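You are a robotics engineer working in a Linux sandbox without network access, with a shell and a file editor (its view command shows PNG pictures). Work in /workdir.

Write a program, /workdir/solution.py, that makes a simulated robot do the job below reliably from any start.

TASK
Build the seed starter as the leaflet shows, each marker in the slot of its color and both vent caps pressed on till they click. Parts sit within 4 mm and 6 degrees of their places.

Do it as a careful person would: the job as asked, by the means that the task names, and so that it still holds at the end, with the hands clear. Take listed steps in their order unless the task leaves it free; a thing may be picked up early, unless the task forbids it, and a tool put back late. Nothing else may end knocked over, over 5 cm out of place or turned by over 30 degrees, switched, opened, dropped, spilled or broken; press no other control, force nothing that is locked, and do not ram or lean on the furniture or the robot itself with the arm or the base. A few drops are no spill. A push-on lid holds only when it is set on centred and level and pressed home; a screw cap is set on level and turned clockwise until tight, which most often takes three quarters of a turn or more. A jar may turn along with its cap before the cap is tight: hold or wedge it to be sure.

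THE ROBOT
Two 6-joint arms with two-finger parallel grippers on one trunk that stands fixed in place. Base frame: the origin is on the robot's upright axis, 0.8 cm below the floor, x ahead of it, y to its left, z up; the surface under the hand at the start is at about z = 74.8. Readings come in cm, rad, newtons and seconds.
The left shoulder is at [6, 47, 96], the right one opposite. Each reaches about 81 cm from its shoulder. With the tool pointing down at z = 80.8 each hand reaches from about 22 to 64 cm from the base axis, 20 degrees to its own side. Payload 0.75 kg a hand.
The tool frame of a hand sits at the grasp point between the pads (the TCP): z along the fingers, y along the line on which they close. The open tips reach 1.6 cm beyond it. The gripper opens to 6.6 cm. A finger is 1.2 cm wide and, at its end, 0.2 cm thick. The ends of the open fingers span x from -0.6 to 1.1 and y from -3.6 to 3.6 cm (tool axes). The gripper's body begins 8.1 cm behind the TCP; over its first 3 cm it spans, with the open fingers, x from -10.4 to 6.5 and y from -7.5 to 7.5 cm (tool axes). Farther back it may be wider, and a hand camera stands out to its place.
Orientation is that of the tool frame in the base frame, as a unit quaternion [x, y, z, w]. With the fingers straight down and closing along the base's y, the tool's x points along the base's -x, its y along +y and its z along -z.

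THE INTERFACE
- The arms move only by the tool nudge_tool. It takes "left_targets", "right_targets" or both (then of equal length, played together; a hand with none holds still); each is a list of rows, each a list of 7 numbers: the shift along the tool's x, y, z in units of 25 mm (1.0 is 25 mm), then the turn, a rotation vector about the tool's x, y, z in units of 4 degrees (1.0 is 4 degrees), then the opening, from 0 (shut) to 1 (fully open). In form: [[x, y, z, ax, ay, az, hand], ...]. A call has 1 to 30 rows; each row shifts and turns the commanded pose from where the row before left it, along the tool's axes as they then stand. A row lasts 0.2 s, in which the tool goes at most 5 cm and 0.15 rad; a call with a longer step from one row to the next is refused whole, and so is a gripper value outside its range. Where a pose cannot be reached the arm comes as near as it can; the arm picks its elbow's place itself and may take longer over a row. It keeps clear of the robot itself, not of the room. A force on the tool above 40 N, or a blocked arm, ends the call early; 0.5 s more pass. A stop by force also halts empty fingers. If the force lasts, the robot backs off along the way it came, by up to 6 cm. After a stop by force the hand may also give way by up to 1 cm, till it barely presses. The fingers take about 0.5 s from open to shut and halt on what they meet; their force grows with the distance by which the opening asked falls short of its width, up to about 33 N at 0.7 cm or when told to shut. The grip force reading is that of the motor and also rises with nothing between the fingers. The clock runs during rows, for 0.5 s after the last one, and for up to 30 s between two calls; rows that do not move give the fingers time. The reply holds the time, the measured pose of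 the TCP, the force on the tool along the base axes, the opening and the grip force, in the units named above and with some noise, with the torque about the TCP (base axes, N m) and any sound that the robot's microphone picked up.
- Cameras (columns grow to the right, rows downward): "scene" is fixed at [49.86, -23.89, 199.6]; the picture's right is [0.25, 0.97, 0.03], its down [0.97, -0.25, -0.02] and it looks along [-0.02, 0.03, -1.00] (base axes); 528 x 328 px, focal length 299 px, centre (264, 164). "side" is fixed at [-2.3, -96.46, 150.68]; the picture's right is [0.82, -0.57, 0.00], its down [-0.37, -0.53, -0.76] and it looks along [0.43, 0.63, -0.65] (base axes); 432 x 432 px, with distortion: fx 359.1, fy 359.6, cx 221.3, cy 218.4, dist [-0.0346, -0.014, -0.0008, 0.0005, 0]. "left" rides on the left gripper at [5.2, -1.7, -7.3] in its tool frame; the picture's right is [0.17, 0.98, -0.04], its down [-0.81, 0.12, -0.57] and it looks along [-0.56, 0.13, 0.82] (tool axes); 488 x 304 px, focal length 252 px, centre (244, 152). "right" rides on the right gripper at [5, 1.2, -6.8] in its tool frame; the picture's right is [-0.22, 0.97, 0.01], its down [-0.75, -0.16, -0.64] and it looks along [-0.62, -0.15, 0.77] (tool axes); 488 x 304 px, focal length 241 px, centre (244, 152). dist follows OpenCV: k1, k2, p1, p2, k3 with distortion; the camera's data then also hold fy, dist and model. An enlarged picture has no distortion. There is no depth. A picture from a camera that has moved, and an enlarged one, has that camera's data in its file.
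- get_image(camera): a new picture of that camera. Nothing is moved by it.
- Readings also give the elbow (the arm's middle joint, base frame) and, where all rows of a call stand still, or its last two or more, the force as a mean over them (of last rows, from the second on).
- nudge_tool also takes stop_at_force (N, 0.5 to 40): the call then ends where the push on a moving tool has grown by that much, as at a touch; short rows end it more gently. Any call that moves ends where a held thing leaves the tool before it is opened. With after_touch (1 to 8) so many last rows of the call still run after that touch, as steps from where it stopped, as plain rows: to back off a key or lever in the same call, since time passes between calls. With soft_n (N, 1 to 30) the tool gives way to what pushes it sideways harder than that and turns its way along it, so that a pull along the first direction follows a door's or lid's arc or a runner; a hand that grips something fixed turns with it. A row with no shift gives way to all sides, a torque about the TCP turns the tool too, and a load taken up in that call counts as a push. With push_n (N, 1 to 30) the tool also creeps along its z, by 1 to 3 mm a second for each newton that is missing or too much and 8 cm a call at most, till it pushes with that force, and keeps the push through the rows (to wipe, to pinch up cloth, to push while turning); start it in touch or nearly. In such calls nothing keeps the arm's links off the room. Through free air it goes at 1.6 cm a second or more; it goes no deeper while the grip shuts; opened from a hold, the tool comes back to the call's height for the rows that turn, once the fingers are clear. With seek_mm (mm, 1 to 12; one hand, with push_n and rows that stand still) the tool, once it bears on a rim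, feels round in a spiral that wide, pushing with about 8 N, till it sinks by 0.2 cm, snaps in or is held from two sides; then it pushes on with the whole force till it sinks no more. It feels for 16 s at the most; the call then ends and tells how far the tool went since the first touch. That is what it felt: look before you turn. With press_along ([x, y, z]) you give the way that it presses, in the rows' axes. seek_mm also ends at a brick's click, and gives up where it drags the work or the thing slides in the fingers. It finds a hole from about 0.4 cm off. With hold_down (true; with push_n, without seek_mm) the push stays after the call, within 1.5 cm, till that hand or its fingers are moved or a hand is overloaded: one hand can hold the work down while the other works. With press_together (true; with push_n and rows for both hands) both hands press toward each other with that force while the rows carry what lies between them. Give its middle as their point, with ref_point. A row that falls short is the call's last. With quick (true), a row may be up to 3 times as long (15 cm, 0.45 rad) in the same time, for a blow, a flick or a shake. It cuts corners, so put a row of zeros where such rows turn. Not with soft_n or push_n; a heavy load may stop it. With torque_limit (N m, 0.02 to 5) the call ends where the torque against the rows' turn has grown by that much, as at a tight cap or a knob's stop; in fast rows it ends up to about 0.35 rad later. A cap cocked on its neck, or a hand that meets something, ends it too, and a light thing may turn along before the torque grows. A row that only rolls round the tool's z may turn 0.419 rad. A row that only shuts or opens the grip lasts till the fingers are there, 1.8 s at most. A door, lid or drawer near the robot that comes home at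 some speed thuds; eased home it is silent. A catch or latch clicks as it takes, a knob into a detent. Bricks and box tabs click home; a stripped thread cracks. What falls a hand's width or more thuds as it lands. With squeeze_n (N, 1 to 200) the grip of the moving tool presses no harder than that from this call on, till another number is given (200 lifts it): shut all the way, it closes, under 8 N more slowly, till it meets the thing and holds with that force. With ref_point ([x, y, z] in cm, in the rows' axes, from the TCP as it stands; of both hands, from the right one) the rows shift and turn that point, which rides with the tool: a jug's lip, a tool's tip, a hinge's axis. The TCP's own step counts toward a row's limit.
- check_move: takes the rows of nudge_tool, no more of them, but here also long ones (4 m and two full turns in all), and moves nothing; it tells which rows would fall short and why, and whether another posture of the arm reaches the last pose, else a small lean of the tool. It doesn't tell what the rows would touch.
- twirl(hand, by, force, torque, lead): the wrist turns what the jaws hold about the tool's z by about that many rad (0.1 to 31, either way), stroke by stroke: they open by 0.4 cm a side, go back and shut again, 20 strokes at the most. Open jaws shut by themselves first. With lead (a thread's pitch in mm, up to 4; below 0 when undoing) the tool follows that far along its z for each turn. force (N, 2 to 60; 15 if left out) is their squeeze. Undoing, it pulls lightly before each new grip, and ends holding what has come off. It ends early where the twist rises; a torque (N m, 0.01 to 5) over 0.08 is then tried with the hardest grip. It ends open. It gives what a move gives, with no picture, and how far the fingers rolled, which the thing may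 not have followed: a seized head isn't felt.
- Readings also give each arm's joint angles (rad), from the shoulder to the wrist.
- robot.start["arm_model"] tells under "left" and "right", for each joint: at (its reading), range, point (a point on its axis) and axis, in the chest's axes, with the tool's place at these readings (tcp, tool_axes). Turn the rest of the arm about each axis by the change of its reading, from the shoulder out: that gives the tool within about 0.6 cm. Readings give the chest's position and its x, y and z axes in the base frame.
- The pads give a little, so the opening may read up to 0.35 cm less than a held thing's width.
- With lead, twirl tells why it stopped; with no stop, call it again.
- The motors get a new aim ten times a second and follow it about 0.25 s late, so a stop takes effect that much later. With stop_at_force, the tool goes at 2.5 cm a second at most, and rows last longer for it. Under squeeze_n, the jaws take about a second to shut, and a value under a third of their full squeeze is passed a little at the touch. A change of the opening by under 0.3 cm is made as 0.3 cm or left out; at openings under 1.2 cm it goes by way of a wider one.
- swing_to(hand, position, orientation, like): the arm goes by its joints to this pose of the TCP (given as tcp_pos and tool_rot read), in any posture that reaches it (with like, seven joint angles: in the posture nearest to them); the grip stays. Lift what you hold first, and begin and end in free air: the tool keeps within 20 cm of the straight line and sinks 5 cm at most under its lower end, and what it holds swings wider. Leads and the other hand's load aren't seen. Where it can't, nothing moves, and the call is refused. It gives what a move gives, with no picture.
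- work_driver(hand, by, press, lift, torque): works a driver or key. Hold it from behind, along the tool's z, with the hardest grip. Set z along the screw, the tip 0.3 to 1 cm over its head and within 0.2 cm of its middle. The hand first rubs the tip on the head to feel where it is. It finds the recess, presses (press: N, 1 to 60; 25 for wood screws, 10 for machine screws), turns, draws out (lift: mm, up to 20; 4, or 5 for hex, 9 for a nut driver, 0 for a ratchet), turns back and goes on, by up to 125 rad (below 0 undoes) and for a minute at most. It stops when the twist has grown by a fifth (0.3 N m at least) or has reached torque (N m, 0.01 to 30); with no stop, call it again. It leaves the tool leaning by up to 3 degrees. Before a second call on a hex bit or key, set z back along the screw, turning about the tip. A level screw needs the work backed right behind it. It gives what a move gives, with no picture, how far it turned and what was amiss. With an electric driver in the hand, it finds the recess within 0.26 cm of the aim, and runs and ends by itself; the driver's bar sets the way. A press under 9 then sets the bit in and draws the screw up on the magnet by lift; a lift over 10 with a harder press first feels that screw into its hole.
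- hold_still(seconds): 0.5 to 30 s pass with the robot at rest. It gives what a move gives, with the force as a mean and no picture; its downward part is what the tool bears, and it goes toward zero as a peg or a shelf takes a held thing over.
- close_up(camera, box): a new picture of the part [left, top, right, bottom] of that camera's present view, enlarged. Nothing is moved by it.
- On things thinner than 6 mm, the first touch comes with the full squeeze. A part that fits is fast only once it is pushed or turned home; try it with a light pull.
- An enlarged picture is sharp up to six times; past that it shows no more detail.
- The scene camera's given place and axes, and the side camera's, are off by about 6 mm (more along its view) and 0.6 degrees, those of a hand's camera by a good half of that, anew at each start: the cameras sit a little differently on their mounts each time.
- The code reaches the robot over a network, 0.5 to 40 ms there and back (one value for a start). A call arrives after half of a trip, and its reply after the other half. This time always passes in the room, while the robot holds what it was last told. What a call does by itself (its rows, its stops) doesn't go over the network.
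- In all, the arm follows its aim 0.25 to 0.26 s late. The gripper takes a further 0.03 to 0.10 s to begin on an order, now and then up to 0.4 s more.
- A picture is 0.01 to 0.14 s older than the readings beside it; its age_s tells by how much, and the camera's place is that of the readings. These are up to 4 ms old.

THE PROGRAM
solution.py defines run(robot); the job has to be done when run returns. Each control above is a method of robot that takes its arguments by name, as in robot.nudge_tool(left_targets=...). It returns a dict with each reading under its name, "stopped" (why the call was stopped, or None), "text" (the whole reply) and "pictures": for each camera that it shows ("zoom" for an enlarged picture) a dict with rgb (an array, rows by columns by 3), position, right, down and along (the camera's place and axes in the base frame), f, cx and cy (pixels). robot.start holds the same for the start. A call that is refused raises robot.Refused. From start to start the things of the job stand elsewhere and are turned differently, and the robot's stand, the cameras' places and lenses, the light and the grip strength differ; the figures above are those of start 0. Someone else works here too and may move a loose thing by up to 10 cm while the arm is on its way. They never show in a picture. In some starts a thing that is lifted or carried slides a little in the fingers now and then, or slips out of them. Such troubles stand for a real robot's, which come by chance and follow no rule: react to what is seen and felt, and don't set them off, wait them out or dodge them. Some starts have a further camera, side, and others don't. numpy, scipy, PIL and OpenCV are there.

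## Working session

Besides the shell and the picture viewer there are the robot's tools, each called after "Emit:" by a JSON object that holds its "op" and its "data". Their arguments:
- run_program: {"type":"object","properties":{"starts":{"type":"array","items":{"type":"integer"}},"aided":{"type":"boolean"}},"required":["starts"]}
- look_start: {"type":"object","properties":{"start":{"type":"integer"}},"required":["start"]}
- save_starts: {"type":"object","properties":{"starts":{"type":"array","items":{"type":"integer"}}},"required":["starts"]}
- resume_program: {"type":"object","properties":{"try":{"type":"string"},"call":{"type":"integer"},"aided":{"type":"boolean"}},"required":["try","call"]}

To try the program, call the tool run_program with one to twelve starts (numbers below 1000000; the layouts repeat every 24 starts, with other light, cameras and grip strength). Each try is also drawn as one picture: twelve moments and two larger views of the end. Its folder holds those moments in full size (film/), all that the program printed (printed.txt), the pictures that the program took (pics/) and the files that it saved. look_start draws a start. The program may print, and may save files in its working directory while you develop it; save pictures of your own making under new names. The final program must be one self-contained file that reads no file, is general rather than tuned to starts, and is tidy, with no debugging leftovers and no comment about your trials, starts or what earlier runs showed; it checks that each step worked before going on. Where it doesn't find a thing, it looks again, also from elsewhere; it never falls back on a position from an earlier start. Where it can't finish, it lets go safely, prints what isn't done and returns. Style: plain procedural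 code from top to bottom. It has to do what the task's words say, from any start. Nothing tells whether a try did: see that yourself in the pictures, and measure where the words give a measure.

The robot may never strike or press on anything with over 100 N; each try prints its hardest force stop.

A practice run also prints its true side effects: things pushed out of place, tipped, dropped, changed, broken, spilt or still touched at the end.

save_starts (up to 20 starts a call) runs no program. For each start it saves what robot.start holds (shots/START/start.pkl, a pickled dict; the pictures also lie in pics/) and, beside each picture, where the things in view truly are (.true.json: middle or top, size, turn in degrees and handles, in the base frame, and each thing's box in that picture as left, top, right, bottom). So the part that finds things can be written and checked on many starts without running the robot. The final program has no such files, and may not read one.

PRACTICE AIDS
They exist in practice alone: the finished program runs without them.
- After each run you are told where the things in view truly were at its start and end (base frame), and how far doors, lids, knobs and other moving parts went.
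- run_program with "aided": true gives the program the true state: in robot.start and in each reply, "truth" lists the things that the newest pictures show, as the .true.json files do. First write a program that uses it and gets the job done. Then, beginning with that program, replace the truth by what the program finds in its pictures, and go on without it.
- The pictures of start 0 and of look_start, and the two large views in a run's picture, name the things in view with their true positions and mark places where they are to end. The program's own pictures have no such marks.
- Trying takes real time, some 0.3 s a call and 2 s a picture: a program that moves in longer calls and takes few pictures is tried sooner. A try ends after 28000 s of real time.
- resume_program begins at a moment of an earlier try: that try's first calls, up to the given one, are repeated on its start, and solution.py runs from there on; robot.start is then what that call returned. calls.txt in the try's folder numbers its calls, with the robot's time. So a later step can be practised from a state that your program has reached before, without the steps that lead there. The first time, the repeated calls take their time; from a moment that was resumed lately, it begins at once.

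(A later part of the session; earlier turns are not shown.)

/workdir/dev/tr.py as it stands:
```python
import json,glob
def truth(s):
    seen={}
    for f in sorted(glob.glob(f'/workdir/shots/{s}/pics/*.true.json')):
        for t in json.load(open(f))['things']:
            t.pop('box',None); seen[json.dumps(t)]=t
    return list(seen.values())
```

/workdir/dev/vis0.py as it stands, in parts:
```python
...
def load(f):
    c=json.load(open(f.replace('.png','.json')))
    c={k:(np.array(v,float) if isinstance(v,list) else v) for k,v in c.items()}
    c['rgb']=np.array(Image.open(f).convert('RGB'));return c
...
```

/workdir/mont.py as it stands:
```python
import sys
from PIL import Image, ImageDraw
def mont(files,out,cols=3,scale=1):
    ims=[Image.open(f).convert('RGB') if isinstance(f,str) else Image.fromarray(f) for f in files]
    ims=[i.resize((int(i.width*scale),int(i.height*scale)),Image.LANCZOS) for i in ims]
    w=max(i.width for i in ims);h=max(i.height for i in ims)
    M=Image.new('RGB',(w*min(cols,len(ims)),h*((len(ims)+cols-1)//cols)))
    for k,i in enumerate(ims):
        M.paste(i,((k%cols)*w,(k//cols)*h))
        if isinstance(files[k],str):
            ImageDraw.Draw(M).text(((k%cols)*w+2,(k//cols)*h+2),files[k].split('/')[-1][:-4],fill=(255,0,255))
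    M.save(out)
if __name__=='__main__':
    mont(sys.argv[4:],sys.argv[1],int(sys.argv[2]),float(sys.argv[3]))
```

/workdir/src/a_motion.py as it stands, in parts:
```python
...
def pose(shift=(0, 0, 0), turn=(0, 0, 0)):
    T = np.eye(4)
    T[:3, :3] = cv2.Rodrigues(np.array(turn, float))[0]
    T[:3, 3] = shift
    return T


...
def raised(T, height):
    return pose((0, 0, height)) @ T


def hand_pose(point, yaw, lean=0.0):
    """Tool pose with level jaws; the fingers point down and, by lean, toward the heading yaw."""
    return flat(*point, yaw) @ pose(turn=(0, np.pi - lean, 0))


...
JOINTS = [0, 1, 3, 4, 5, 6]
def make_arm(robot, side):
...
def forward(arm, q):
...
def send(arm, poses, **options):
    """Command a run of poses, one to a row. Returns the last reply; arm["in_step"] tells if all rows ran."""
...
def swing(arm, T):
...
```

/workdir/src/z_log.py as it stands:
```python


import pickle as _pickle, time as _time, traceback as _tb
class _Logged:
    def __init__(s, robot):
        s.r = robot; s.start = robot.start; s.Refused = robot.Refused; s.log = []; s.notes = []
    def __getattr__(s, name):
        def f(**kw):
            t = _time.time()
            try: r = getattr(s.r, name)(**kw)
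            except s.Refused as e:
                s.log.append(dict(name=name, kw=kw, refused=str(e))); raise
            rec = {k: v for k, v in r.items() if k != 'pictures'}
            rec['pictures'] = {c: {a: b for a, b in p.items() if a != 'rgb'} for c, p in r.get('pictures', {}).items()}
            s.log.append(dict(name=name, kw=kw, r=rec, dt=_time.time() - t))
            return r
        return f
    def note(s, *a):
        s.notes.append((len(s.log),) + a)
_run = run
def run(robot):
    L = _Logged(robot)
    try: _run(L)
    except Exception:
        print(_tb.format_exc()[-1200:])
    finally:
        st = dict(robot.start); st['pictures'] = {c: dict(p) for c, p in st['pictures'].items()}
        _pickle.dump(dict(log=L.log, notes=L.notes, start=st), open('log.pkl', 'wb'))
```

View /workdir/start0/pics/000_scene.png

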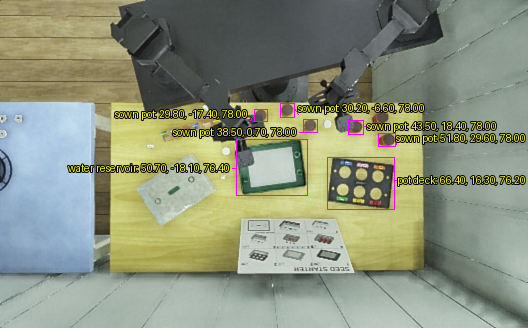

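```bash
cd /workdir && cat dev/s2.py dev/mos.py dev/fit0.py dev/kin0.py; python3 - <<'E'
import sys;sys.path[:0]=['dev','.']
import pickle,numpy as np
from mont import mont
M=pickle.load(open('dev/M.pkl','rb'))
mont([M[s]['rgb'] for s in range(24,36)],'pics/a.png',3,0.42)
from tr import truth
for t in truth(0):print(t)
E
```

```text
from dims import *
from tr import truth
M=pickle.load(open('/workdir/dev/M.pkl','rb'));ims=[]
for s,d in M.items():
    p=make_picture(d);T=truth(s%24);h=p['hue']
    u,v=project(p,T[0]['centre']).astype(int);white=np.median(h[v-30:v+30,u-30:u+30],(0,1))
    tab=np.median(h[230:560:4,300:1250:4],(0,1))
    ax=(tab-white)[:2];pale=(tab[:2]-h[...,:2])@ax/(ax@ax)
    lp=[]
    for t in T:
        if t['name']=='deck leg':
            u,v=project(p,t['centre']).astype(int);lp.append(cv2.blur(pale,(7,7))[v-25:v+25,u-25:u+25].max())
    print(s,white.round(2),(tab-white).round(2),np.round(lp,1))
    ims.append(cv2.resize(np.dstack([(h[...,0]-tab[0])*600+128,pale*160+70,(h[...,2]-tab[2])*400+128]).clip(0,255).astype(np.uint8),None,fx=.32,fy=.32,interpolation=cv2.INTER_AREA))
mont(ims,'/workdir/pics/a.png',4)
import sys,glob;sys.path.insert(0,'/workdir/dev');sys.path.insert(0,'/workdir')
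from vis0 import *
from tr import truth
def mosaic(s,res=8,z=None):
    d=glob.glob(f'/workdir/runs/01[01]_start{s}')[0]
    z=truth(s%24)[0]['foot_top_z'][0] if z is None else z
    xs=np.arange(12,86,1/res);ys=np.arange(-84,64,1/res)
    Y,X=np.meshgrid(ys,xs);P=np.stack([X,Y,np.full(X.shape,z)],-1)
    out=np.zeros(X.shape+(3,),np.uint8)
    for f in [sorted(glob.glob(d+'/pics/*scene.png'))[-1]]+sorted(glob.glob(d+'/pics/*zoom.png')):
        c=load(f);uv=proj(c,P).astype(np.float32);H,W=c['rgb'].shape[:2]
        m=(uv>=0).all(-1)&(uv<=[W-1,H-1]).all(-1)
        out[m]=cv2.remap(c['rgb'],uv[...,0],uv[...,1],cv2.INTER_LINEAR)[m]
    cv2.putText(out,str(s),(5,25),0,.8,(255,0,255),2)
    return out
if __name__=='__main__':
    from mont import mont
    mont([mosaic(int(s),float(sys.argv[2])) for s in sys.argv[4:]],sys.argv[1],int(sys.argv[3]))
import numpy as np,cv2
from vis0 import *
from kin0 import *
from scipy.optimize import least_squares
def rect(a,b,z,n=1.0,cut=0,c=(0,0),N=None):
    P=[];T=[]
    for (x0,y0,x1,y1,k) in((-a+cut,-b,a-cut,-b,N[0]),(a,-b+cut,a,b-cut,N[1]),(a-cut,b,-a+cut,b,N[0]),(-a,b-cut,-a,-b+cut,N[1])):
        t=(np.arange(k)+.5)/k;L=np.hypot(x1-x0,y1-y0)
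        P.append(np.c_[c[0]+x0+(x1-x0)*t,c[1]+y0+(y1-y0)*t,np.full(k,z)]);T.append(np.tile([(x1-x0)/L,(y1-y0)/L,0],(k,1)))
    return np.vstack(P),np.vstack(T)
def circ(x,y,z,r,n=24):
    a=np.arange(n)*2*np.pi/n
    return np.c_[x+r*np.cos(a),y+r*np.sin(a),np.full(n,z)],np.c_[-np.sin(a),np.cos(a),0*a]
def cam_of(c):
    U,_,Vt=np.linalg.svd(np.c_[c['right'],c['down'],c['along']]);return U@Vt,np.array(c['position'])
def pr(c,R,t,P):
    d=(P-t)@R;z=np.maximum(d[:,2],.1)
    return np.c_[c['cx']-.5+c['f']*d[:,0]/z,c['cy']-.5+c['f']*d[:,1]/z]
def search(img,mask,uv,n,pol,rng):
    k=np.arange(-rng-1,rng+1.01,.5)
    S=(uv[:,None]+k[None,:,None]*n[:,None]).astype(np.float32)
    v=cv2.remap(img,S[...,0],S[...,1],cv2.INTER_LINEAR,borderMode=cv2.BORDER_REPLICATE)
    ok=cv2.remap(mask,S[...,0],S[...,1],cv2.INTER_NEAREST)
    g=np.zeros_like(v);g[:,2:-2]=(v[:,4:]-v[:,:-4])*pol[:,None]
    g*=ok
    i=np.argmax(g*np.exp(-.5*(k/rng)**2),1).clip(1,len(k)-2);r=np.arange(len(uv))
    a,b,c=g[r,i-1],g[r,i],g[r,i+1]
    off=k[i]+.5*np.clip(.5*(a-c)/np.minimum(a-2*b+c,-1e-6),-1,1)
    return off,b*(ok[:,len(k)//2]>0)
def fit(c,img,mask,R,t,P,T,pol,ranges,thr=.15,vis=None):
    for rng in ranges:
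        uv=pr(c,R,t,P);d=pr(c,R,t,P+.01*T)-uv;d/=np.linalg.norm(d,axis=1)[:,None]+1e-12;n=np.c_[-d[:,1],d[:,0]]
        off,g=search(img,mask,uv,n,pol,rng);ok=g>thr
        if vis is not None: ok&=vis(t)
        if ok.sum()<10:return None
        tgt=uv+off[:,None]*n
        f=lambda x:np.r_[((pr(c,rotv(x[:3])@R,t+x[3:],P[ok])-tgt[ok])*n[ok]).sum(1),x[3:]*.1*rng,x[:3]]
        s=least_squares(f,np.zeros(6),loss='cauchy',f_scale=max(.4,rng/6),max_nfev=15)
        R=rotv(s.x[:3])@R;t=t+s.x[3:]
    return R,t,ok,tgt,n,s.fun[:-6]
def resmodel(g):
    parts=[(rect(g['ma'],g['mb'],.32,N=(30,24)),-1),(rect(g['a'],g['b'],g['h'],cut=1.2,N=(30,24)),1)]
    for sx in(1,-1):
        for sy in(1,-1): parts.append((circ(sx*g['sx'],sy*g['sy'],g['sh'],g['sr']),1))
    return np.vstack([p[0][0] for p in parts]),np.vstack([p[0][1] for p in parts]),np.concatenate([np.full(len(p[0][0]),p[1]) for p in parts]),np.concatenate([np.full(len(p[0][0]),min(i,2)) for i,p in enumerate(parts)])
import numpy as np
from scipy.spatial.transform import Rotation as Rot
J6=[0,1,3,4,5,6]
def rotv(w):
    return Rot.from_rotvec(w).as_matrix()
def model(start,h):
    m=start['arm_model'][h]; c=np.array(start['chest position'])
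    ax=np.array(m['axis'])[J6]; ax/=np.linalg.norm(ax,axis=1)[:,None]
    U,_,Vt=np.linalg.svd(np.array(m['tool_axes']).T)
    return dict(at=np.array(m['at'])[J6],pt=np.array(m['point'])[J6]+c,ax=ax,p=np.array(m['tcp'])+c,R=U@Vt,rng=np.array(m['range'])[J6])
def fk(m,q,jac=False):
    R=np.eye(3);t=np.zeros(3);A=[];P=[]
    for i in range(6):
        A.append(R@m['ax'][i]);P.append(R@m['pt'][i]+t)
        Ri=rotv(m['ax'][i]*(q[i]-m['at'][i]))
        t=t+R@(m['pt'][i]-Ri@m['pt'][i]);R=R@Ri
    p=R@m['p']+t
    if jac:
        A=np.array(A);P=np.array(P)
        return p,R@m['R'],np.vstack([np.cross(A,p-P).T,A.T])
    return p,R@m['R']
def ik(m,p,R,q):
    q=np.array(q,float)
    for _ in range(30):
        pp,RR,J=fk(m,q,True)
        e=np.r_[p-pp,Rot.from_matrix(R@RR.T).as_rotvec()]
        d=np.linalg.solve(J,e); q+=d/max(1,abs(d).max()/0.3)
        if abs(d).max()<1e-7:break
    return q
{'name': 'water reservoir', 'centre': [50.7, -18.1, 76.4], 'size': [26.7, 19.5, 3.1], 'yaw': 83.0, 'tilt': 0, 'foot_top_z': [74.8, 77.9]}
{'name': 'deck leg', 'centre': [49.6, -38.1, 77.5], 'size': [1.4, 1.4, 5.3], 'yaw': 176.0, 'tilt': 0, 'foot_top_z': [74.8, 80.2]}
{'name': 'deck leg', 'centre': [30.3, -63.7, 77.5], 'size': [1.4, 1.4, 5.3], 'yaw': -38.0, 'tilt': 0, 'foot_top_z': [74.8, 80.2]}
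{'name': 'deck leg', 'centre': [20.7, -38.3, 77.5], 'size': [1.4, 1.4, 5.3], 'yaw': -16.0, 'tilt': 0, 'foot_top_z': [74.8, 80.2]}
{'name': 'deck leg', 'centre': [32.1, -26.0, 77.5], 'size': [1.4, 1.4, 5.3], 'yaw': -179.0, 'tilt': 0, 'foot_top_z': [74.8, 80.2]}
{'name': 'pot deck', 'centre': [66.4, 16.3, 76.2], 'size': [25.7, 18.5, 2.7], 'yaw': -112.0, 'tilt': 0, 'foot_top_z': [74.8, 77.5]}
{'name': 'sown pot', 'centre': [30.2, -6.6, 78.0], 'size': [5.1, 5.1, 6.4], 'yaw': 16.0, 'tilt': 0, 'foot_top_z': [74.8, 81.2]}
{'name': 'tomato marker', 'centre': [27.5, -47.6, 78.5], 'size': [3.1, 0.3, 5.8], 'yaw': -90.0, 'tilt': 3, 'foot_top_z': [75.6, 81.4]}
{'name': 'sown pot', 'centre': [51.8, 29.6, 78.0], 'size': [5.1, 5.1, 6.4], 'yaw': 41.0, 'tilt': 0, 'foot_top_z': [74.8, 81.2]}
{'name': 'squash marker', 'centre': [27.4, -34.6, 78.5], 'size': [3.1, 0.3, 5.8], 'yaw': -90.0, 'tilt': 3, 'foot_top_z': [75.6, 81.4]}
{'name': 'sown pot', 'centre': [38.5, 0.7, 78.0], 'size': [5.1, 5.1, 6.4], 'yaw': 3.0, 'tilt': 0, 'foot_top_z': [74.8, 81.2]}
{'name': 'basil marker', 'centre': [27.2, -56.2, 78.5], 'size': [3.1, 0.3, 5.8], 'yaw': -90.0, 'tilt': 3, 'foot_top_z': [75.6, 81.4]}
{'name': 'sown pot', 'centre': [29.8, -17.4, 78.0], 'size': [5.1, 5.1, 6.4], 'yaw': -32.0, 'tilt': 0, 'foot_top_z': [74.8, 81.2]}
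{'name': 'carrot marker', 'centre': [27.5, -39.0, 78.5], 'size': [3.1, 0.3, 5.8], 'yaw': -90.0, 'tilt': 3, 'foot_top_z': [75.6, 81.4]}
{'name': 'sown pot', 'centre': [43.5, 18.4, 78.0], 'size': [5.1, 5.1, 6.4], 'yaw': 70.0, 'tilt': 0, 'foot_top_z': [74.8, 81.2]}
{'name': 'radish marker', 'centre': [27.2, -51.9, 78.5], 'size': [3.1, 0.3, 5.8], 'yaw': -90.0, 'tilt': 3, 'foot_top_z': [75.6, 81.4]}
```

View /workdir/pics/a.png

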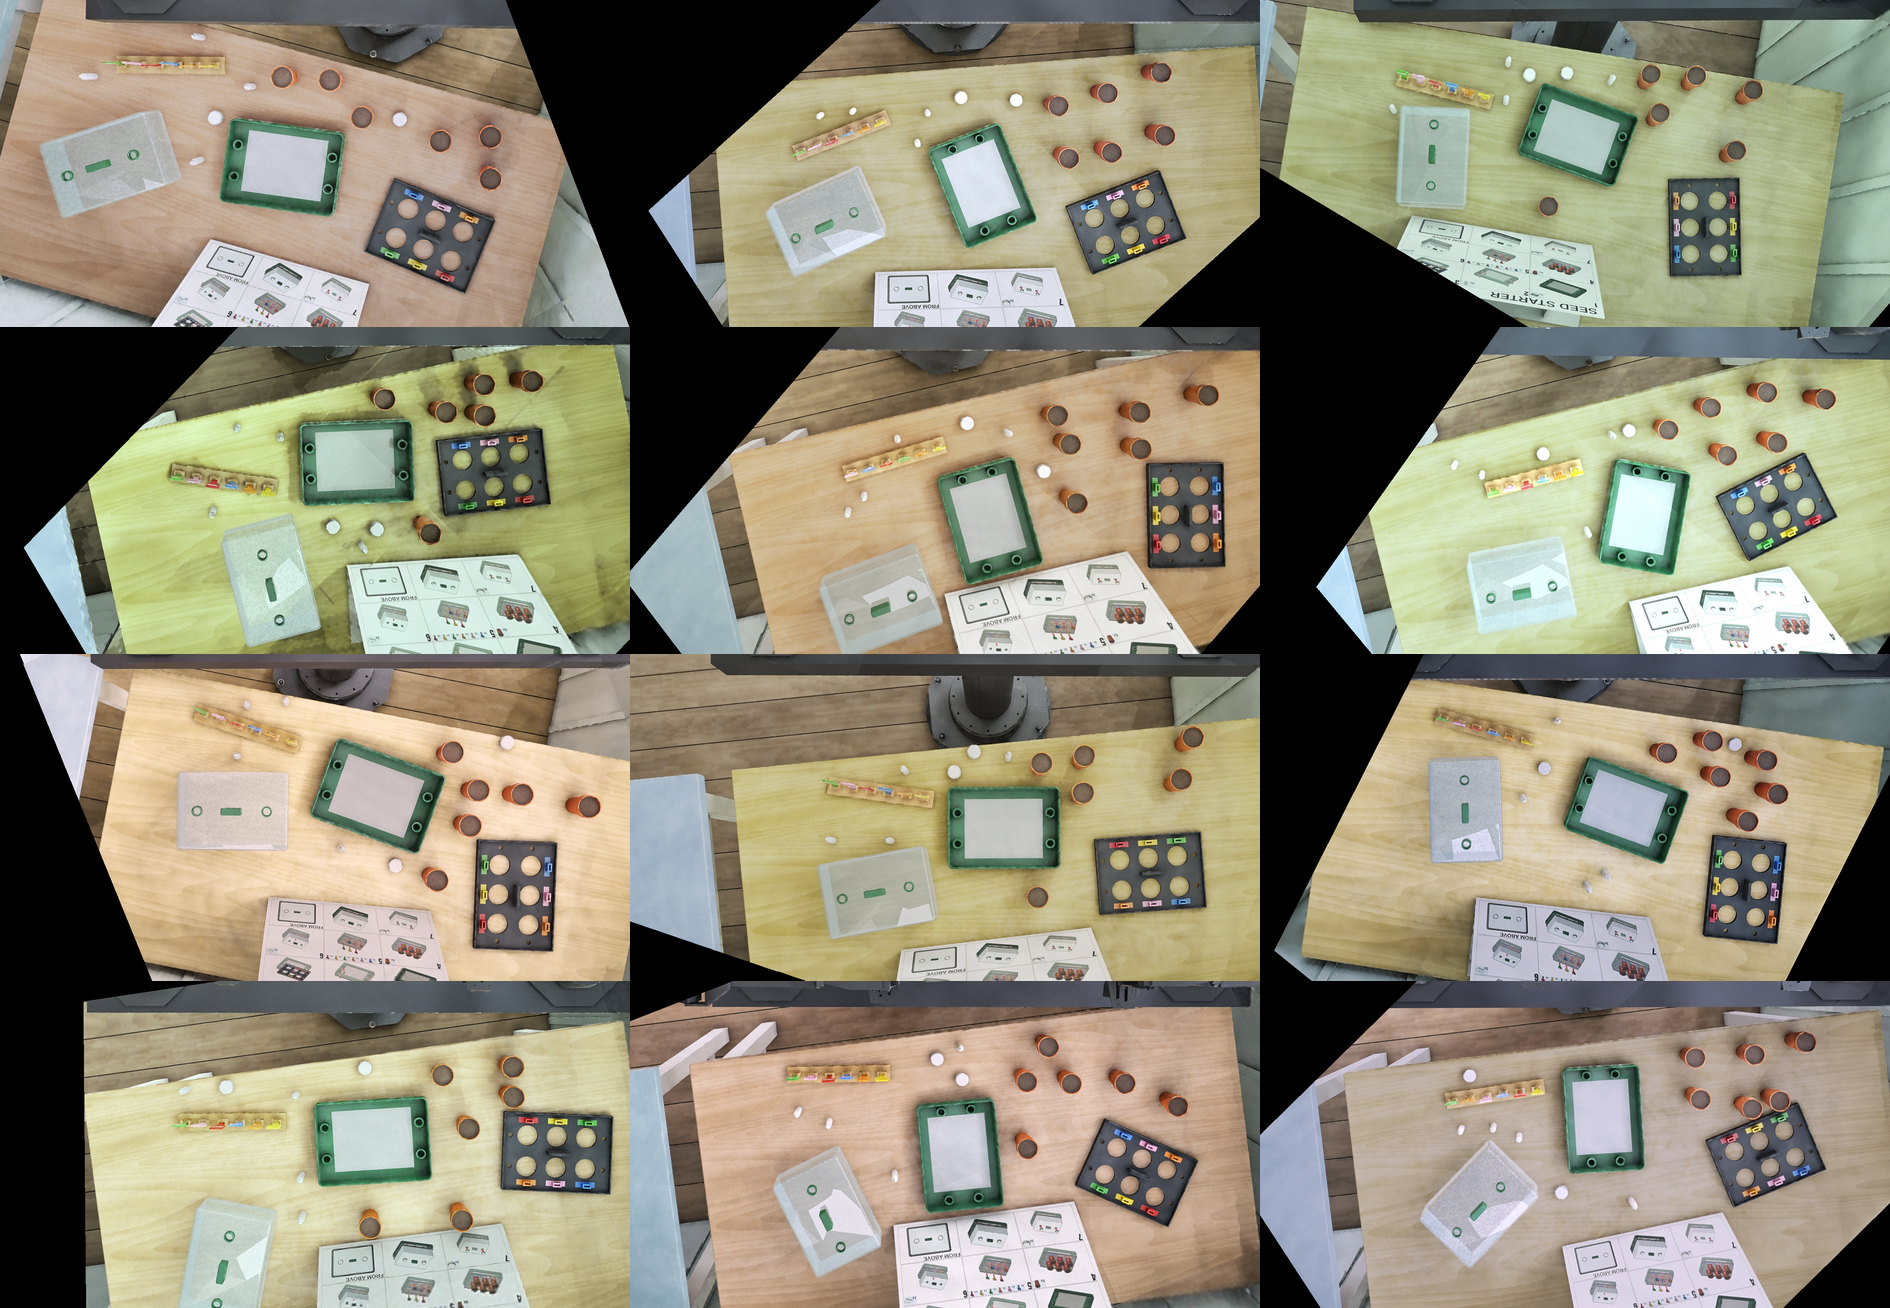

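```bash
cd /workdir && ls runs/012_start0/pics/*.png | wc -l; python3 - <<'E'
import sys;sys.path[:0]=['dev','.']
import glob
from mont import mont
fs=[glob.glob(f'runs/012_start0/pics/{n:03d}_*.png')[0] for n in (9,10,15,16,27,28,45,46,56,57,62,63,76,77,96,97)]
mont(fs,'pics/a.png',4,0.9)
E
cat dev/exp_cal.py | head -60; cat dev/an6.py
```

```text
43
import numpy as np, time, pickle
from scipy.spatial.transform import Rotation as Rot
LOG=[]
ST={}
def call(robot,name,**kw):
    t=time.time()
    r=getattr(robot,name)(**kw)
    rec={k:v for k,v in r.items() if k!='pictures'}
    rec['pics']={c:{a:b for a,b in p.items()} for c,p in r.get('pictures',{}).items()} if name in('get_image','close_up') else list(r.get('pictures',{}).keys())
    LOG.append(dict(name=name,kw=kw,r=rec,dt=time.time()-t,cmd={h:(ST[h][0].copy(),ST[h][1].copy()) for h in('left','right')},tag=ST.get('tag')))
    if 'left_tcp_pos' in r: ST['last']=r
    return r
def init(robot):
    s=robot.start; ST['last']=s
    for h in('left','right'):
        ST[h]=[np.array(s[h+'_tcp_pos'],float),Rot.from_quat(s[h+'_tool_rot']).as_matrix(),1.0]
def meas(h):
    s=ST['last']; return np.array(s[h+'_tcp_pos'],float),Rot.from_quat(s[h+'_tool_rot']).as_matrix()
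def down(yaw=0,pitch=0,roll=0):
    return Rot.from_euler('z',yaw,degrees=True).as_matrix()@np.diag([-1.,1,-1])@Rot.from_euler('yx',[pitch,roll],degrees=True).as_matrix()
def rows_to(h,p,R,g=None,step=3.0,rstep=0.14,still=0):
    p0,R0,g0=ST[h]; p=np.array(p,float)
    if g is None: g=g0
    w=Rot.from_matrix(R0.T@R).as_rotvec()
    n=int(max(1,np.ceil(np.linalg.norm(p-p0)/step),np.ceil(np.linalg.norm(w)/rstep)))
    rows=[];Rc=R0
    for i in range(n):
        rows.append([*(Rc.T@(p-p0)/n/2.5),*(np.degrees(w)/n/4),g]); Rc=Rc@Rot.from_rotvec(w/n).as_matrix()
    ST[h]=[p,R,g]
    return [[float(x) for x in r] for r in rows]+[[0,0,0,0,0,0,g]]*still
def go(robot,h,p,R=None,g=None,step=3.0,still=0,**kw):
    if R is None: R=ST[h][1]
    rows=rows_to(h,p,R,g,step,still=still)
    for i in range(0,len(rows),30):
        r=call(robot,'nudge_tool',**{h+'_targets':rows[i:i+30]},**kw)
        if r['stopped']: print('STOPPED',r['stopped'])
    return r
def show(h,txt=''):
    p,R=meas(h); s=ST['last']
    print(txt,h,'t',s['clock'],'cmd',np.round(ST[h][0],2),'err',np.round(p-ST[h][0],2),np.round(np.degrees(Rot.from_matrix(R@ST[h][1].T).as_rotvec()),2),'F',s[h+'_force'],'w',s[h+'_width'],'dt %.2f'%LOG[-1]['dt'])
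def save(robot):
    pickle.dump(dict(log=LOG,start=dict(robot.start)),open('log.pkl','wb'))
def proj(c,P):
    d=np.array(P,float)-c['position']; z=d@c['along']
    return np.array([c['cx']+c['f']*(d@c['right'])/z,c['cy']+c['f']*(d@c['down'])/z]),z
def zoom(robot,cam,P,k=6):
    c=robot.start['pictures'][cam]; (u,v),_=proj(c,P); H,W=c['rgb'].shape[:2]
    return call(robot,'close_up',camera=cam,box=[u-W/k/2,v-H/k/2,u+W/k/2,v+H/k/2])
def run(robot):
    init(robot)
    rng=np.random.default_rng(0)
    try:
        T=robot.start['truth']; res=T[0]; c=np.array(res['centre']); z0=res['foot_top_z'][0]
        park={'left':([25,62,108],down(0)),'right':([25,-62,108],down(0))}
        for h in park: go(robot,h,*park[h])
        ST['tag']='fixed'
        call(robot,'get_image',camera='scene')
        for t in T:
            if t['name'] in('water reservoir','pot deck'):
                zoom(robot,'scene',t['centre'],3.5); zoom(robot,'side',t['centre'],4.5)
import sys,pickle,glob;sys.path.insert(0,'/workdir/src')
from a_motion import *
np.set_printoptions(precision=2,suppress=True,linewidth=150)
class R: pass
def jac(a,q):
    T=forward(a,q);J=[]
    for i in range(6):
        U=forward(a,q+1e-5*np.eye(6)[i]);J.append(np.r_[(U[:3,3]-T[:3,3])/100,turn_of(U@inv(T))]/1e-5)
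    return np.array(J).T
for d in sorted(glob.glob('runs/009*'))+['runs/012_start0']:
    D=pickle.load(open(d+'/log.pkl','rb'));r=R();r.start=D['start']
    for s in('left','right'):
        a=make_arm(r,s);cmd=None;X=[];Y=[];Q=[]
        for l in D['log']:
            if 'r' not in l or 'left_tcp_pos' not in l['r']:continue
            if l['name']=='swing_to' and l['kw']['hand']==s: cmd=pose(l['kw']['position'],Rotation.from_quat(l['kw']['orientation']).as_rotvec())
            elif l['name']=='nudge_tool' and s+'_targets' in l['kw'] and cmd is not None:
                for w in l['kw'][s+'_targets']: cmd=cmd@pose(np.array(w[:3])*2.5,np.radians(np.array(w[3:6])*4))
                if l['r']['stopped'] or 'out of reach' in l['r']['text']: cmd=None;continue
                take_readings(a,l['r']);w=np.r_[l['r'][s+'_force'],l['r'][s+'_ft_torque']]
                X.append(inverse(a,cmd)-a['q']);Y.append(-jac(a,a['q']).T@w);Q.append(a['q'])
        if len(X)<10:continue
        X,Y,Q=map(np.array,(X,Y,Q));out=[]
        g=np.c_[np.sin(Q[:,1]+.196),np.sin(Q[:,1]+Q[:,2]),np.sin(Q[:,1]+Q[:,2]+Q[:,4])]
        for j in range(6):
            A=np.c_[X[:,j],np.ones(len(X)),g];c=np.linalg.lstsq(A,Y[:,j],rcond=None)[0];out.append('%5.0f±%.2f(%.2f)'%(c[0],np.std(Y[:,j]-A@c),np.std(Y[:,j])))
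        print(d[5:],s[0],len(X),*out)
print(D['start']['arm_model']['left']['range'])
print([k for k in D['log'][5]['r']])
```

View /workdir/pics/a.png

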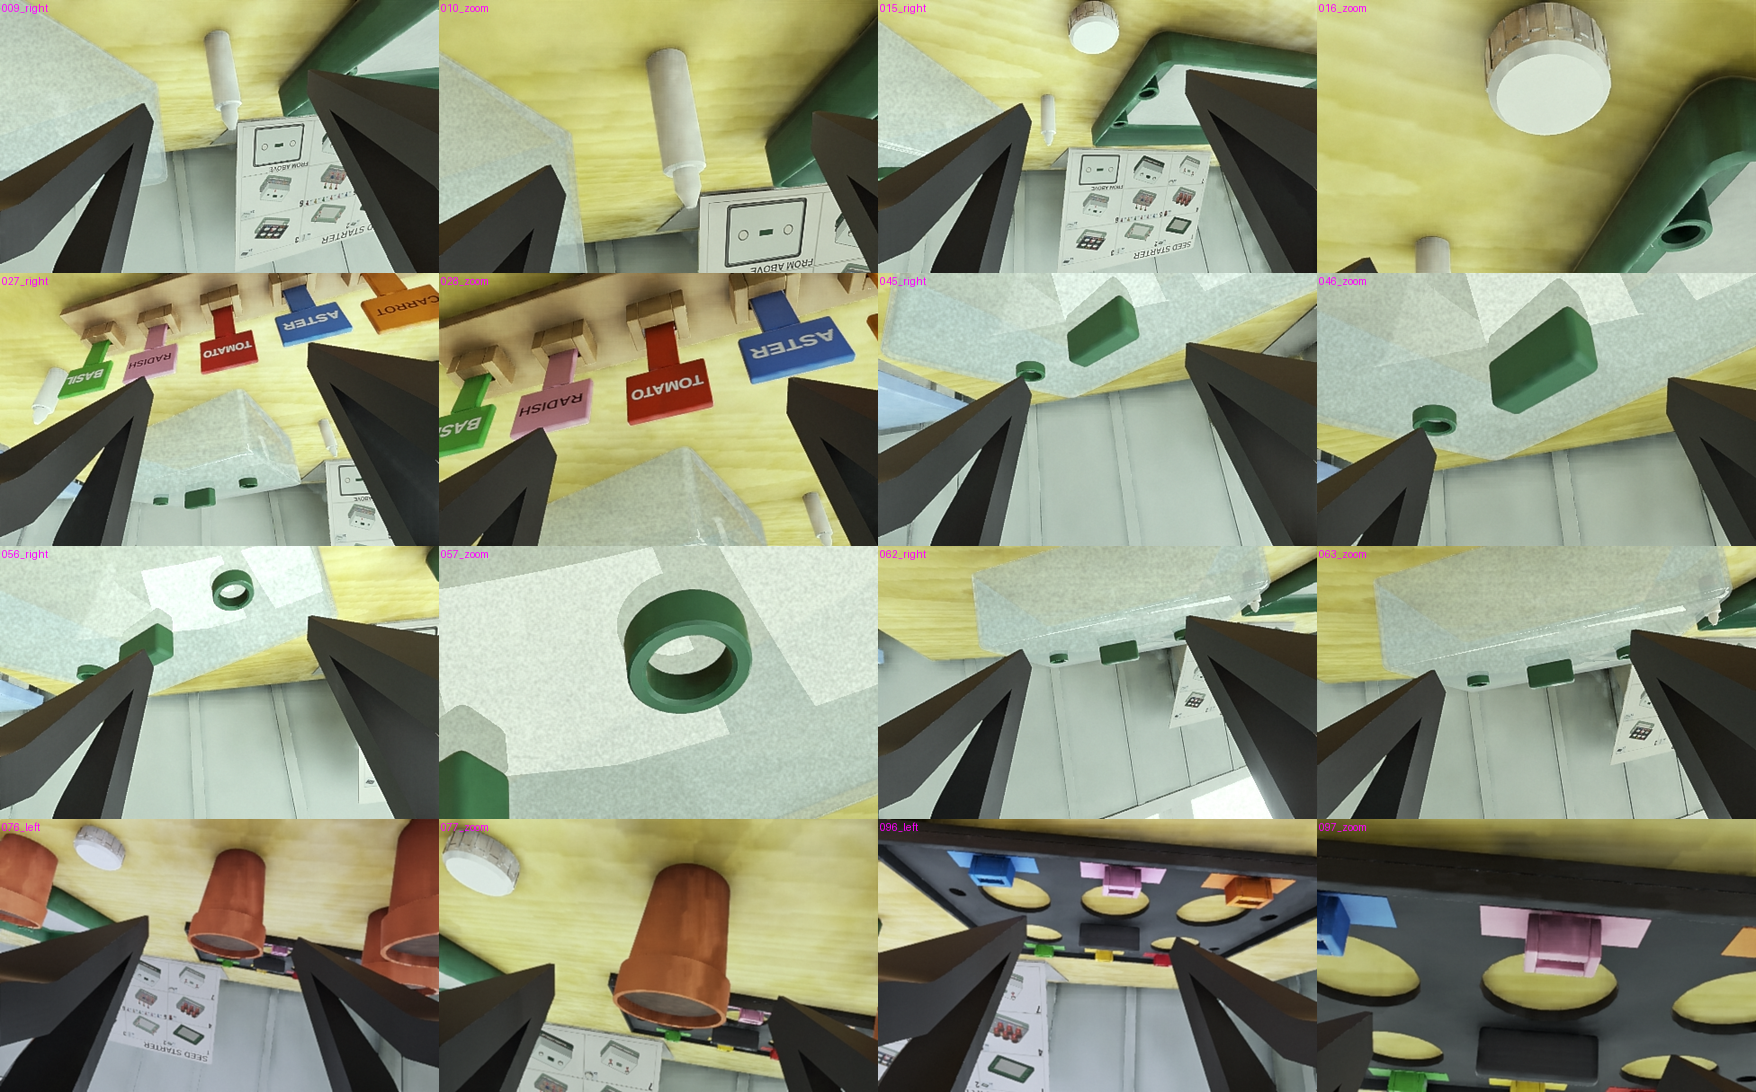

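```bash
cd /workdir && cat dev/exp6.py; cat dev/an10.py
```

```text
def run(robot):
    arms={s:make_arm(robot,s) for s in('left','right')}
    swing(arms['left'],hand_pose((6,22,102),-np.pi/2))
    a=arms['right'];T=hand_pose((42,-12,90),.77,0);swing(a,T);qc=inverse(a,T)
    for j,lead,step in((0,.012,.0007),(1,.03,.0007),(2,.025,.0007),(3,.01,.001),(4,.01,.001)):
        e=np.eye(6)[j];qc=qc+lead*e;send(a,joint_path(a,forward(a,qc),least=3))
        for i in range(20):
            qc=qc+step*e;send(a,[forward(a,qc)]);robot.note('ramp',j,qc,a['q'])
        for i in range(2):
            send(a,[forward(a,qc)]*4);robot.note('ramp',j,qc,a['q'])
        qc=qc-e*(.005,.013,.008,.002,.002)[j]
from dims import *
np.set_printoptions(precision=2)
class R:pass
for d in sorted(glob.glob('/workdir/runs/014*')):
    D=pickle.load(open(d+'/log.pkl','rb'));r=R();r.start=D['start'];a=make_arm(r,'right');N=D['notes']
    C=Rotation.from_matrix([forward(a,n[3])[:3,:3] for n in N]);M=Rotation.from_matrix([forward(a,n[4])[:3,:3] for n in N]);same=np.diff([n[2] for n in N])==0
    dm=(M[1:]*M[:-1].inv()).as_rotvec()[same][:,:2]
    def score(Q):
        dq=(Q[1:]*Q[:-1].inv()).as_rotvec()[same][:,:2];return (dq*dm).sum()/np.sqrt((dq**2).sum()*(dm**2).sum()+1e-20)
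    qs=dict(rv=lambda X:Rotation.from_rotvec(X.as_rotvec().round(2)),eul=lambda X:Rotation.from_euler('xyz',X.as_euler('xyz').round(2)),mat=lambda X:Rotation.from_matrix(X.as_matrix().round(2)),q3=lambda X:Rotation.from_quat(X.as_quat().round(3)))
    print(d[-7:],'plain %.2f'%score(C))
    for k,f in qs.items():
        S=[(score(Z.inv()*f(Z*C)),p) for p in np.arange(-180,180,.1) for Z in[Rotation.from_euler('z',p,degrees=True)]]
        O=[(score(f(C*Rotation.from_rotvec(np.array(o)/1000))),o) for o in itertools.product(range(-6,7),range(-6,7),range(-6,7,2))]
        print(' ',k,np.round(sorted(S)[-2:],2).tolist(),'%.2f'%max(O)[0],max(O)[1])
    print(D['log'][1]['r']['text'][:60],D['log'][1]['r']['right_tcp_pos'],D['log'][1]['r']['right_tool_rot'],np.round(D['log'][1]['kw']['orientation'],4))
```

```bash
cd /workdir && cat > dev/an11.py <<'E'
from dims import *
class R:pass
W,H=380,300
ims=[]
for d in sorted(glob.glob('/workdir/runs/014*')):
    D=pickle.load(open(d+'/log.pkl','rb'));r=R();r.start=D['start'];a=make_arm(r,'right');N=D['notes']
    for j in range(5):
        n=[x for x in N if x[2]==j];qc=np.array([x[3] for x in n]);q=np.array([x[4] for x in n])
        im=np.full((H,W,3),255,np.uint8)
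        for v in range(-10,25,5):cv2.line(im,(0,int(H-90-v*8)),(W,int(H-90-v*8)),(225,225,225))
        cols=[(255,0,0),(0,160,0),(0,0,255),(255,140,0),(200,0,200),(0,190,190)]
        P=lambda y:np.c_[10+np.arange(len(y))*17,H-90-y*8000].astype(np.int32)
        cv2.polylines(im,[P(qc[:,j]-qc[0,j])],False,(0,0,0),1)
        for k in range(6):cv2.polylines(im,[P(q[:,k]-q[0,k])],False,cols[k],2)
        ims.append(im)
mont(ims,'/workdir/pics/a.png',5)
print(D['log'][5]['r']['text'])
E
python3 dev/an11.py
```

```text
clock: 6.5
left_tcp_pos: [6.07, 21.91, 101.64]
left_tool_rot: [0.703, 0.711, 0.005, -0.007]
left_force: [0.8, -5.8, 1.0]
left_ft_torque: [-0.05, 0.04, 0.1]
left_width: 6.6
left_finger_force: 0.0
left_joint angles: [1.566, -0.333, 0.0, 2.061, 0.002, 1.433, 0.005]
left_elbow: [6.0, 51.19, 126.3]
right_tcp_pos: [41.51, -11.83, 89.35]
right_tool_rot: [-0.379, 0.925, -0.004, -0.009]
right_force: [-0.1, -1.1, 1.4]
right_ft_torque: [-0.04, 0.0, -0.02]
right_width: 6.6
right_finger_force: 0.1
right_joint angles: [0.78, 0.586, 0.0, 1.267, 0.0, 1.309, 0.003]
right_elbow: [21.29, -31.79, 117.7]
right joints allow a turn about the tool's z of: [2.967, -2.967]
chest position: [0.01, -0.01, 96.01]
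chest axes: [[1.0, 0.0, 0.0], [0.0, 1.0, 0.0], [0.0, 0.0, 1.0]]
```

View /workdir/pics/a.png

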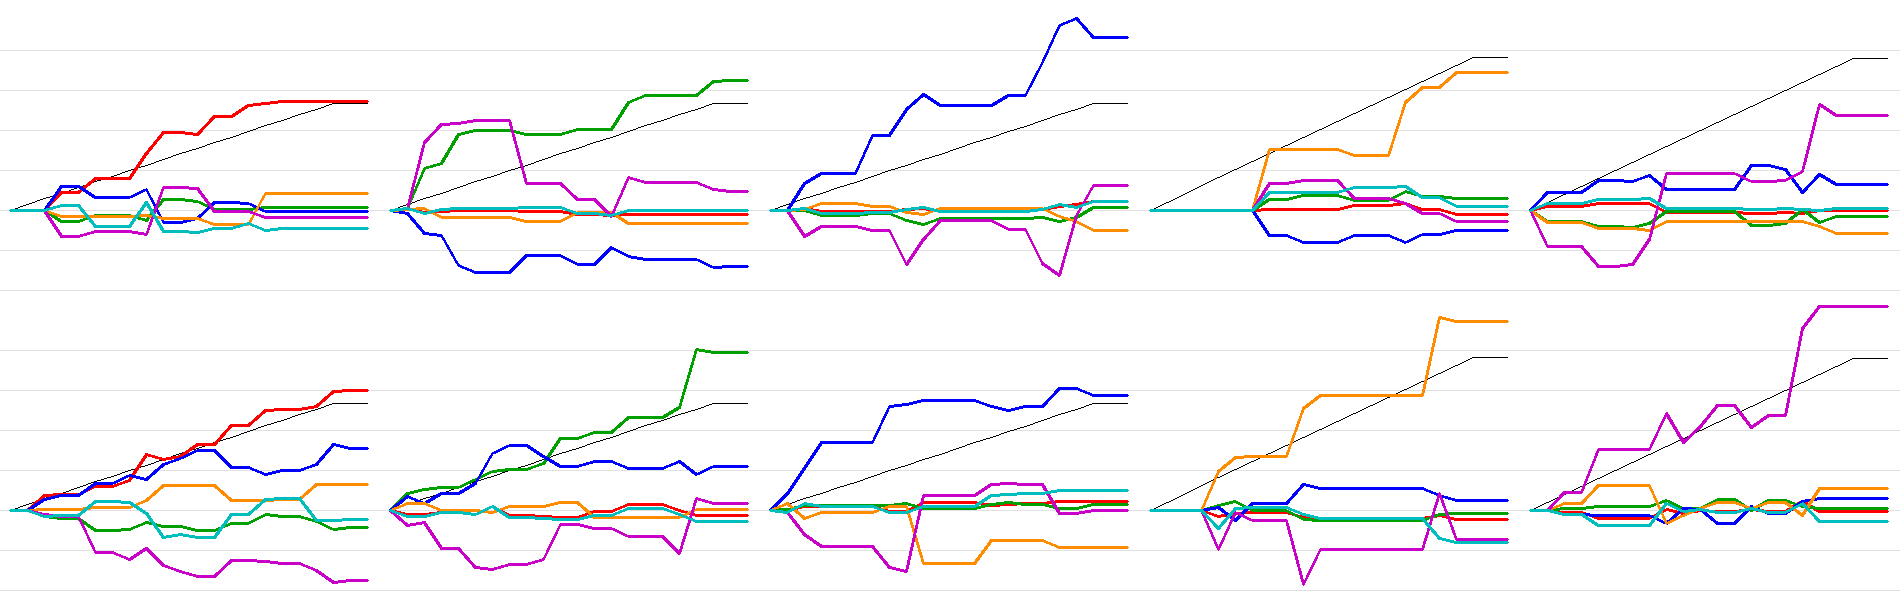

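```bash
cd /workdir && cat > dev/an11.py <<'E'
from dims import *
np.set_printoptions(precision=1)
class R:pass
for d in sorted(glob.glob('/workdir/runs/014*'))[:1]:
    D=pickle.load(open(d+'/log.pkl','rb'));r=R();r.start=D['start'];a=make_arm(r,'right');N=D['notes']
    for j in (1,4):
        n=[x for x in N if x[2]==j];L=[D['log'][x[0]-1]['r'] for x in n]
        for x,l in list(zip(n,L))[:20]:
            c=forward(a,x[3])[:3,3]
            print(((x[4]-n[0][4])*1000).round().astype(int),((np.array(l['right_joint angles'])[JOINTS]-n[0][4])*1000).round().astype(int),l['right_tcp_pos'],np.round(c,2).tolist(),l['right_elbow'],l['right_tool_rot'])
E
python3 dev/an11.py
```

```text
[0 0 0 0 0 0] [ 0  1 -2  1  2 -2] [40.83, -11.64, 87.68] [41.11, -11.4, 88.46] [21.52, -31.2, 117.1] [-0.383, 0.923, -0.008, -0.022]
[0 0 0 0 0 0] [ 0  1 -2  1  2 -2] [40.83, -11.63, 87.68] [41.11, -11.4, 88.43] [21.52, -31.2, 117.1] [-0.383, 0.923, -0.008, -0.022]
[ 0  5 -3  0  8  0] [ 0  4 -2  0  9 -2] [40.75, -11.74, 87.51] [41.1, -11.41, 88.39] [21.6, -31.19, 117.01] [-0.383, 0.923, -0.01, -0.027]
[ 0  6 -3 -1 11  0] [ 0  6 -2  0 11 -2] [40.73, -11.78, 87.49] [41.1, -11.41, 88.36] [21.6, -31.19, 117.01] [-0.383, 0.923, -0.011, -0.028]
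[ 0  9 -7 -1 11  0] [ 0  9 -5  0 11 -2] [40.78, -11.72, 87.41] [41.1, -11.42, 88.32] [21.7, -31.08, 116.91] [-0.383, 0.923, -0.011, -0.028]
[ 0 10 -8 -1 11  0] [ 0  9 -7  0 11 -2] [40.79, -11.71, 87.41] [41.09, -11.42, 88.29] [21.7, -31.08, 116.91] [-0.383, 0.923, -0.011, -0.028]
[ 0 10 -8 -1 11  0] [ 0  9 -7  0 11 -2] [40.79, -11.71, 87.41] [41.09, -11.42, 88.25] [21.7, -31.08, 116.91] [-0.383, 0.923, -0.011, -0.028]
[ 0 10 -8 -1 11  0] [ 0  9 -7  0 11 -2] [40.79, -11.71, 87.41] [41.08, -11.43, 88.22] [21.7, -31.08, 116.91] [-0.383, 0.923, -0.011, -0.028]
[ 0  9 -6 -1  3  0] [ 0  9 -5  0  5 -2] [40.87, -11.65, 87.37] [41.08, -11.43, 88.18] [21.7, -31.08, 116.91] [-0.383, 0.923, -0.01, -0.025]
[ 0  9 -6 -1  3  0] [ 0  9 -5  0  5 -2] [40.87, -11.65, 87.37] [41.08, -11.43, 88.15] [21.7, -31.08, 116.91] [-0.383, 0.923, -0.01, -0.025]
[ 0  9 -6 -1  3  0] [ 0  9 -5  0  5 -2] [40.87, -11.65, 87.37] [41.07, -11.44, 88.11] [21.7, -31.08, 116.91] [-0.383, 0.923, -0.01, -0.025]
[-1 10 -7  0  1  0] [ 0  9 -5  0  2 -2] [40.92, -11.6, 87.37] [41.07, -11.44, 88.08] [21.7, -31.08, 116.91] [-0.383, 0.923, -0.009, -0.024]
[-1 10 -7  0  1  0] [ 0  9 -5  0  2 -2] [40.92, -11.6, 87.37] [41.07, -11.45, 88.04] [21.7, -31.08, 116.91] [-0.383, 0.923, -0.009, -0.024]
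[-1 10 -5  0 -1 -1] [ 0 11 -5  0  0 -2] [40.91, -11.62, 87.31] [41.06, -11.45, 88.01] [21.7, -31.08, 116.91] [-0.383, 0.923, -0.009, -0.024]
[-1 13 -6 -2  4  0] [ 0 15 -7 -2  4 -2] [40.86, -11.7, 87.18] [41.06, -11.45, 87.97] [21.69, -31.11, 116.79] [-0.383, 0.923, -0.011, -0.027]
[-1 14 -6 -2  3  0] [ 0 15 -7 -2  4 -2] [40.87, -11.69, 87.14] [41.05, -11.46, 87.94] [21.71, -31.0, 116.79] [-0.383, 0.923, -0.011, -0.027]
[-1 14 -6 -2  3  0] [ 0 15 -7 -2  4 -2] [40.87, -11.69, 87.14] [41.05, -11.46, 87.9] [21.71, -31.0, 116.79] [-0.383, 0.923, -0.011, -0.027]
[-1 14 -6 -2  3  0] [ 0 15 -7 -2  4 -2] [40.87, -11.69, 87.14] [41.05, -11.47, 87.87] [21.71, -31.0, 116.79] [-0.383, 0.923, -0.011, -0.027]
[-1 14 -6 -2  3  0] [ 0 15 -7 -2  4 -2] [40.87, -11.69, 87.14] [41.04, -11.47, 87.83] [21.71, -31.0, 116.79] [-0.383, 0.923, -0.011, -0.027]
[-1 16 -7 -2  3  0] [ 0 16 -7 -2  2 -2] [40.89, -11.67, 87.08] [41.04, -11.47, 87.8] [21.79, -31.01, 116.79] [-0.383, 0.923, -0.011, -0.027]
[0 0 0 0 0 0] [ 0 -1  2 -1 -1 -1] [39.53, -12.16, 86.26] [39.94, -11.82, 87.61] [21.79, -31.01, 116.79] [-0.379, 0.924, -0.007, -0.056]
[ 0 -1  2 -2 -5  1] [ 0 -1  2 -1 -3 -1] [39.56, -12.14, 86.26] [39.92, -11.84, 87.62] [21.79, -31.01, 116.79] [-0.379, 0.924, -0.007, -0.054]
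[ 0 -1  2 -2 -5  1] [ 0 -1  2 -1 -3 -1] [39.56, -12.14, 86.26] [39.91, -11.85, 87.62] [21.79, -31.01, 116.79] [-0.379, 0.924, -0.007, -0.054]
[ 0 -1  2 -2 -5  1] [ 0 -1  2 -1 -3 -1] [39.56, -12.14, 86.26] [39.89, -11.86, 87.62] [21.79, -31.01, 116.79] [-0.379, 0.924, -0.007, -0.054]
[ 1 -2  4 -2 -7  1] [ 0 -1  2 -1 -5 -1] [39.57, -12.13, 86.25] [39.88, -11.88, 87.62] [21.79, -31.01, 116.79] [-0.379, 0.924, -0.007, -0.053]
[ 1 -2  4 -2 -7  1] [ 0 -1  2 -1 -5 -1] [39.57, -12.13, 86.25] [39.86, -11.89, 87.62] [21.79, -31.01, 116.79] [-0.379, 0.924, -0.007, -0.053]
[ 1 -2  4 -2 -7  1] [ 0 -1  2 -1 -5 -1] [39.57, -12.13, 86.26] [39.85, -11.91, 87.62] [21.79, -31.01, 116.79] [-0.379, 0.924, -0.007, -0.053]
[ 1 -2  4 -3 -4  1] [ 0 -1  3 -1 -1 -1] [39.51, -12.2, 86.22] [39.84, -11.92, 87.62] [21.79, -31.01, 116.79] [-0.379, 0.924, -0.008, -0.055]
[ 0  0  3 -1  5  0] [ 0 -1  3 -2  4 -1] [39.44, -12.31, 86.21] [39.82, -11.94, 87.63] [21.79, -31.01, 116.79] [-0.379, 0.924, -0.009, -0.059]
[ 0  0  3 -1  5  0] [ 0 -1  3 -2  4 -1] [39.44, -12.31, 86.21] [39.81, -11.95, 87.63] [21.79, -31.01, 116.79] [-0.379, 0.924, -0.009, -0.059]
[ 0  0  3 -1  5  0] [ 0 -1  3 -2  4 -1] [39.44, -12.31, 86.21] [39.79, -11.96, 87.63] [21.79, -31.01, 116.79] [-0.379, 0.924, -0.009, -0.059]
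[ 0  0  3 -1  5  0] [ 0 -1  3 -2  4 -1] [39.44, -12.31, 86.21] [39.78, -11.98, 87.63] [21.79, -31.01, 116.79] [-0.379, 0.924, -0.009, -0.059]
[ 0  0  3 -1  5  0] [ 0 -1  3 -2  4 -1] [39.44, -12.31, 86.21] [39.77, -11.99, 87.63] [21.79, -31.01, 116.79] [-0.379, 0.924, -0.009, -0.059]
[ 0 -2  6 -1  4  0] [ 0 -1  3 -2  8 -1] [39.41, -12.35, 86.22] [39.75, -12.01, 87.63] [21.79, -31.01, 116.79] [-0.379, 0.924, -0.009, -0.059]
[ 0 -2  6 -1  4  0] [ 0 -1  3 -2  8 -1] [39.41, -12.35, 86.22] [39.74, -12.02, 87.64] [21.79, -31.01, 116.79] [-0.379, 0.924, -0.009, -0.059]
[ 0 -2  5 -1  4  0] [ 0 -1  3 -2  6 -1] [39.41, -12.34, 86.22] [39.72, -12.03, 87.64] [21.79, -31.01, 116.79] [-0.379, 0.924, -0.009, -0.059]
[ 0  0  2 -1  5  0] [ 0 -1  3 -2  4 -1] [39.45, -12.31, 86.21] [39.71, -12.05, 87.64] [21.79, -31.01, 116.79] [-0.379, 0.924, -0.009, -0.059]
[ 0 -2  4 -2 13  0] [ 0 -1  3 -2 16 -1] [39.29, -12.46, 86.25] [39.7, -12.06, 87.64] [21.79, -31.01, 116.79] [-0.379, 0.923, -0.011, -0.063]
[ 0 -1  3 -3 12  0] [ 0 -1  3 -2 13 -1] [39.34, -12.43, 86.24] [39.68, -12.08, 87.64] [21.79, -31.01, 116.79] [-0.379, 0.923, -0.011, -0.062]
[ 0 -1  3 -3 12  0] [ 0 -1  3 -2 13 -1] [39.34, -12.43, 86.24] [39.67, -12.09, 87.64] [21.79, -31.01, 116.79] [-0.379, 0.923, -0.011, -0.062]
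```

```bash
cd /workdir && cat > dev/exp7.py <<'E'

def run(robot):
    arms={s:make_arm(robot,s) for s in('left','right')}
    swing(arms['left'],hand_pose((6,22,102),-np.pi/2))
    a=arms['right'];T=hand_pose((40,-10,88),.5,0.1);swing(a,T)
    def peck(G,tag):
        side=pose((-.7,.7,0))
        send(a,[raised(G,1.5),side@raised(G,3),side@raised(G,3),raised(G,3),raised(G,2),raised(G,1),raised(G,.5),raised(G,.2),G])
        robot.note(tag,G,a['read'])
    for i in range(6): peck(T,'same')
    for k,tag in enumerate('xyz'):
        for i in range(18): peck(pose(np.eye(3)[k]*.017*i)@T,tag)
    for k,tag in enumerate(('rx','ry')):
        for i in range(24): peck(pose(T[:3,3],np.eye(3)[k]*.001*i)@pose(-T[:3,3])@T,tag)
E
cat src/a_motion.py dev/exp7.py src/z_log.py > solution.py
```

```text
(no output)
```

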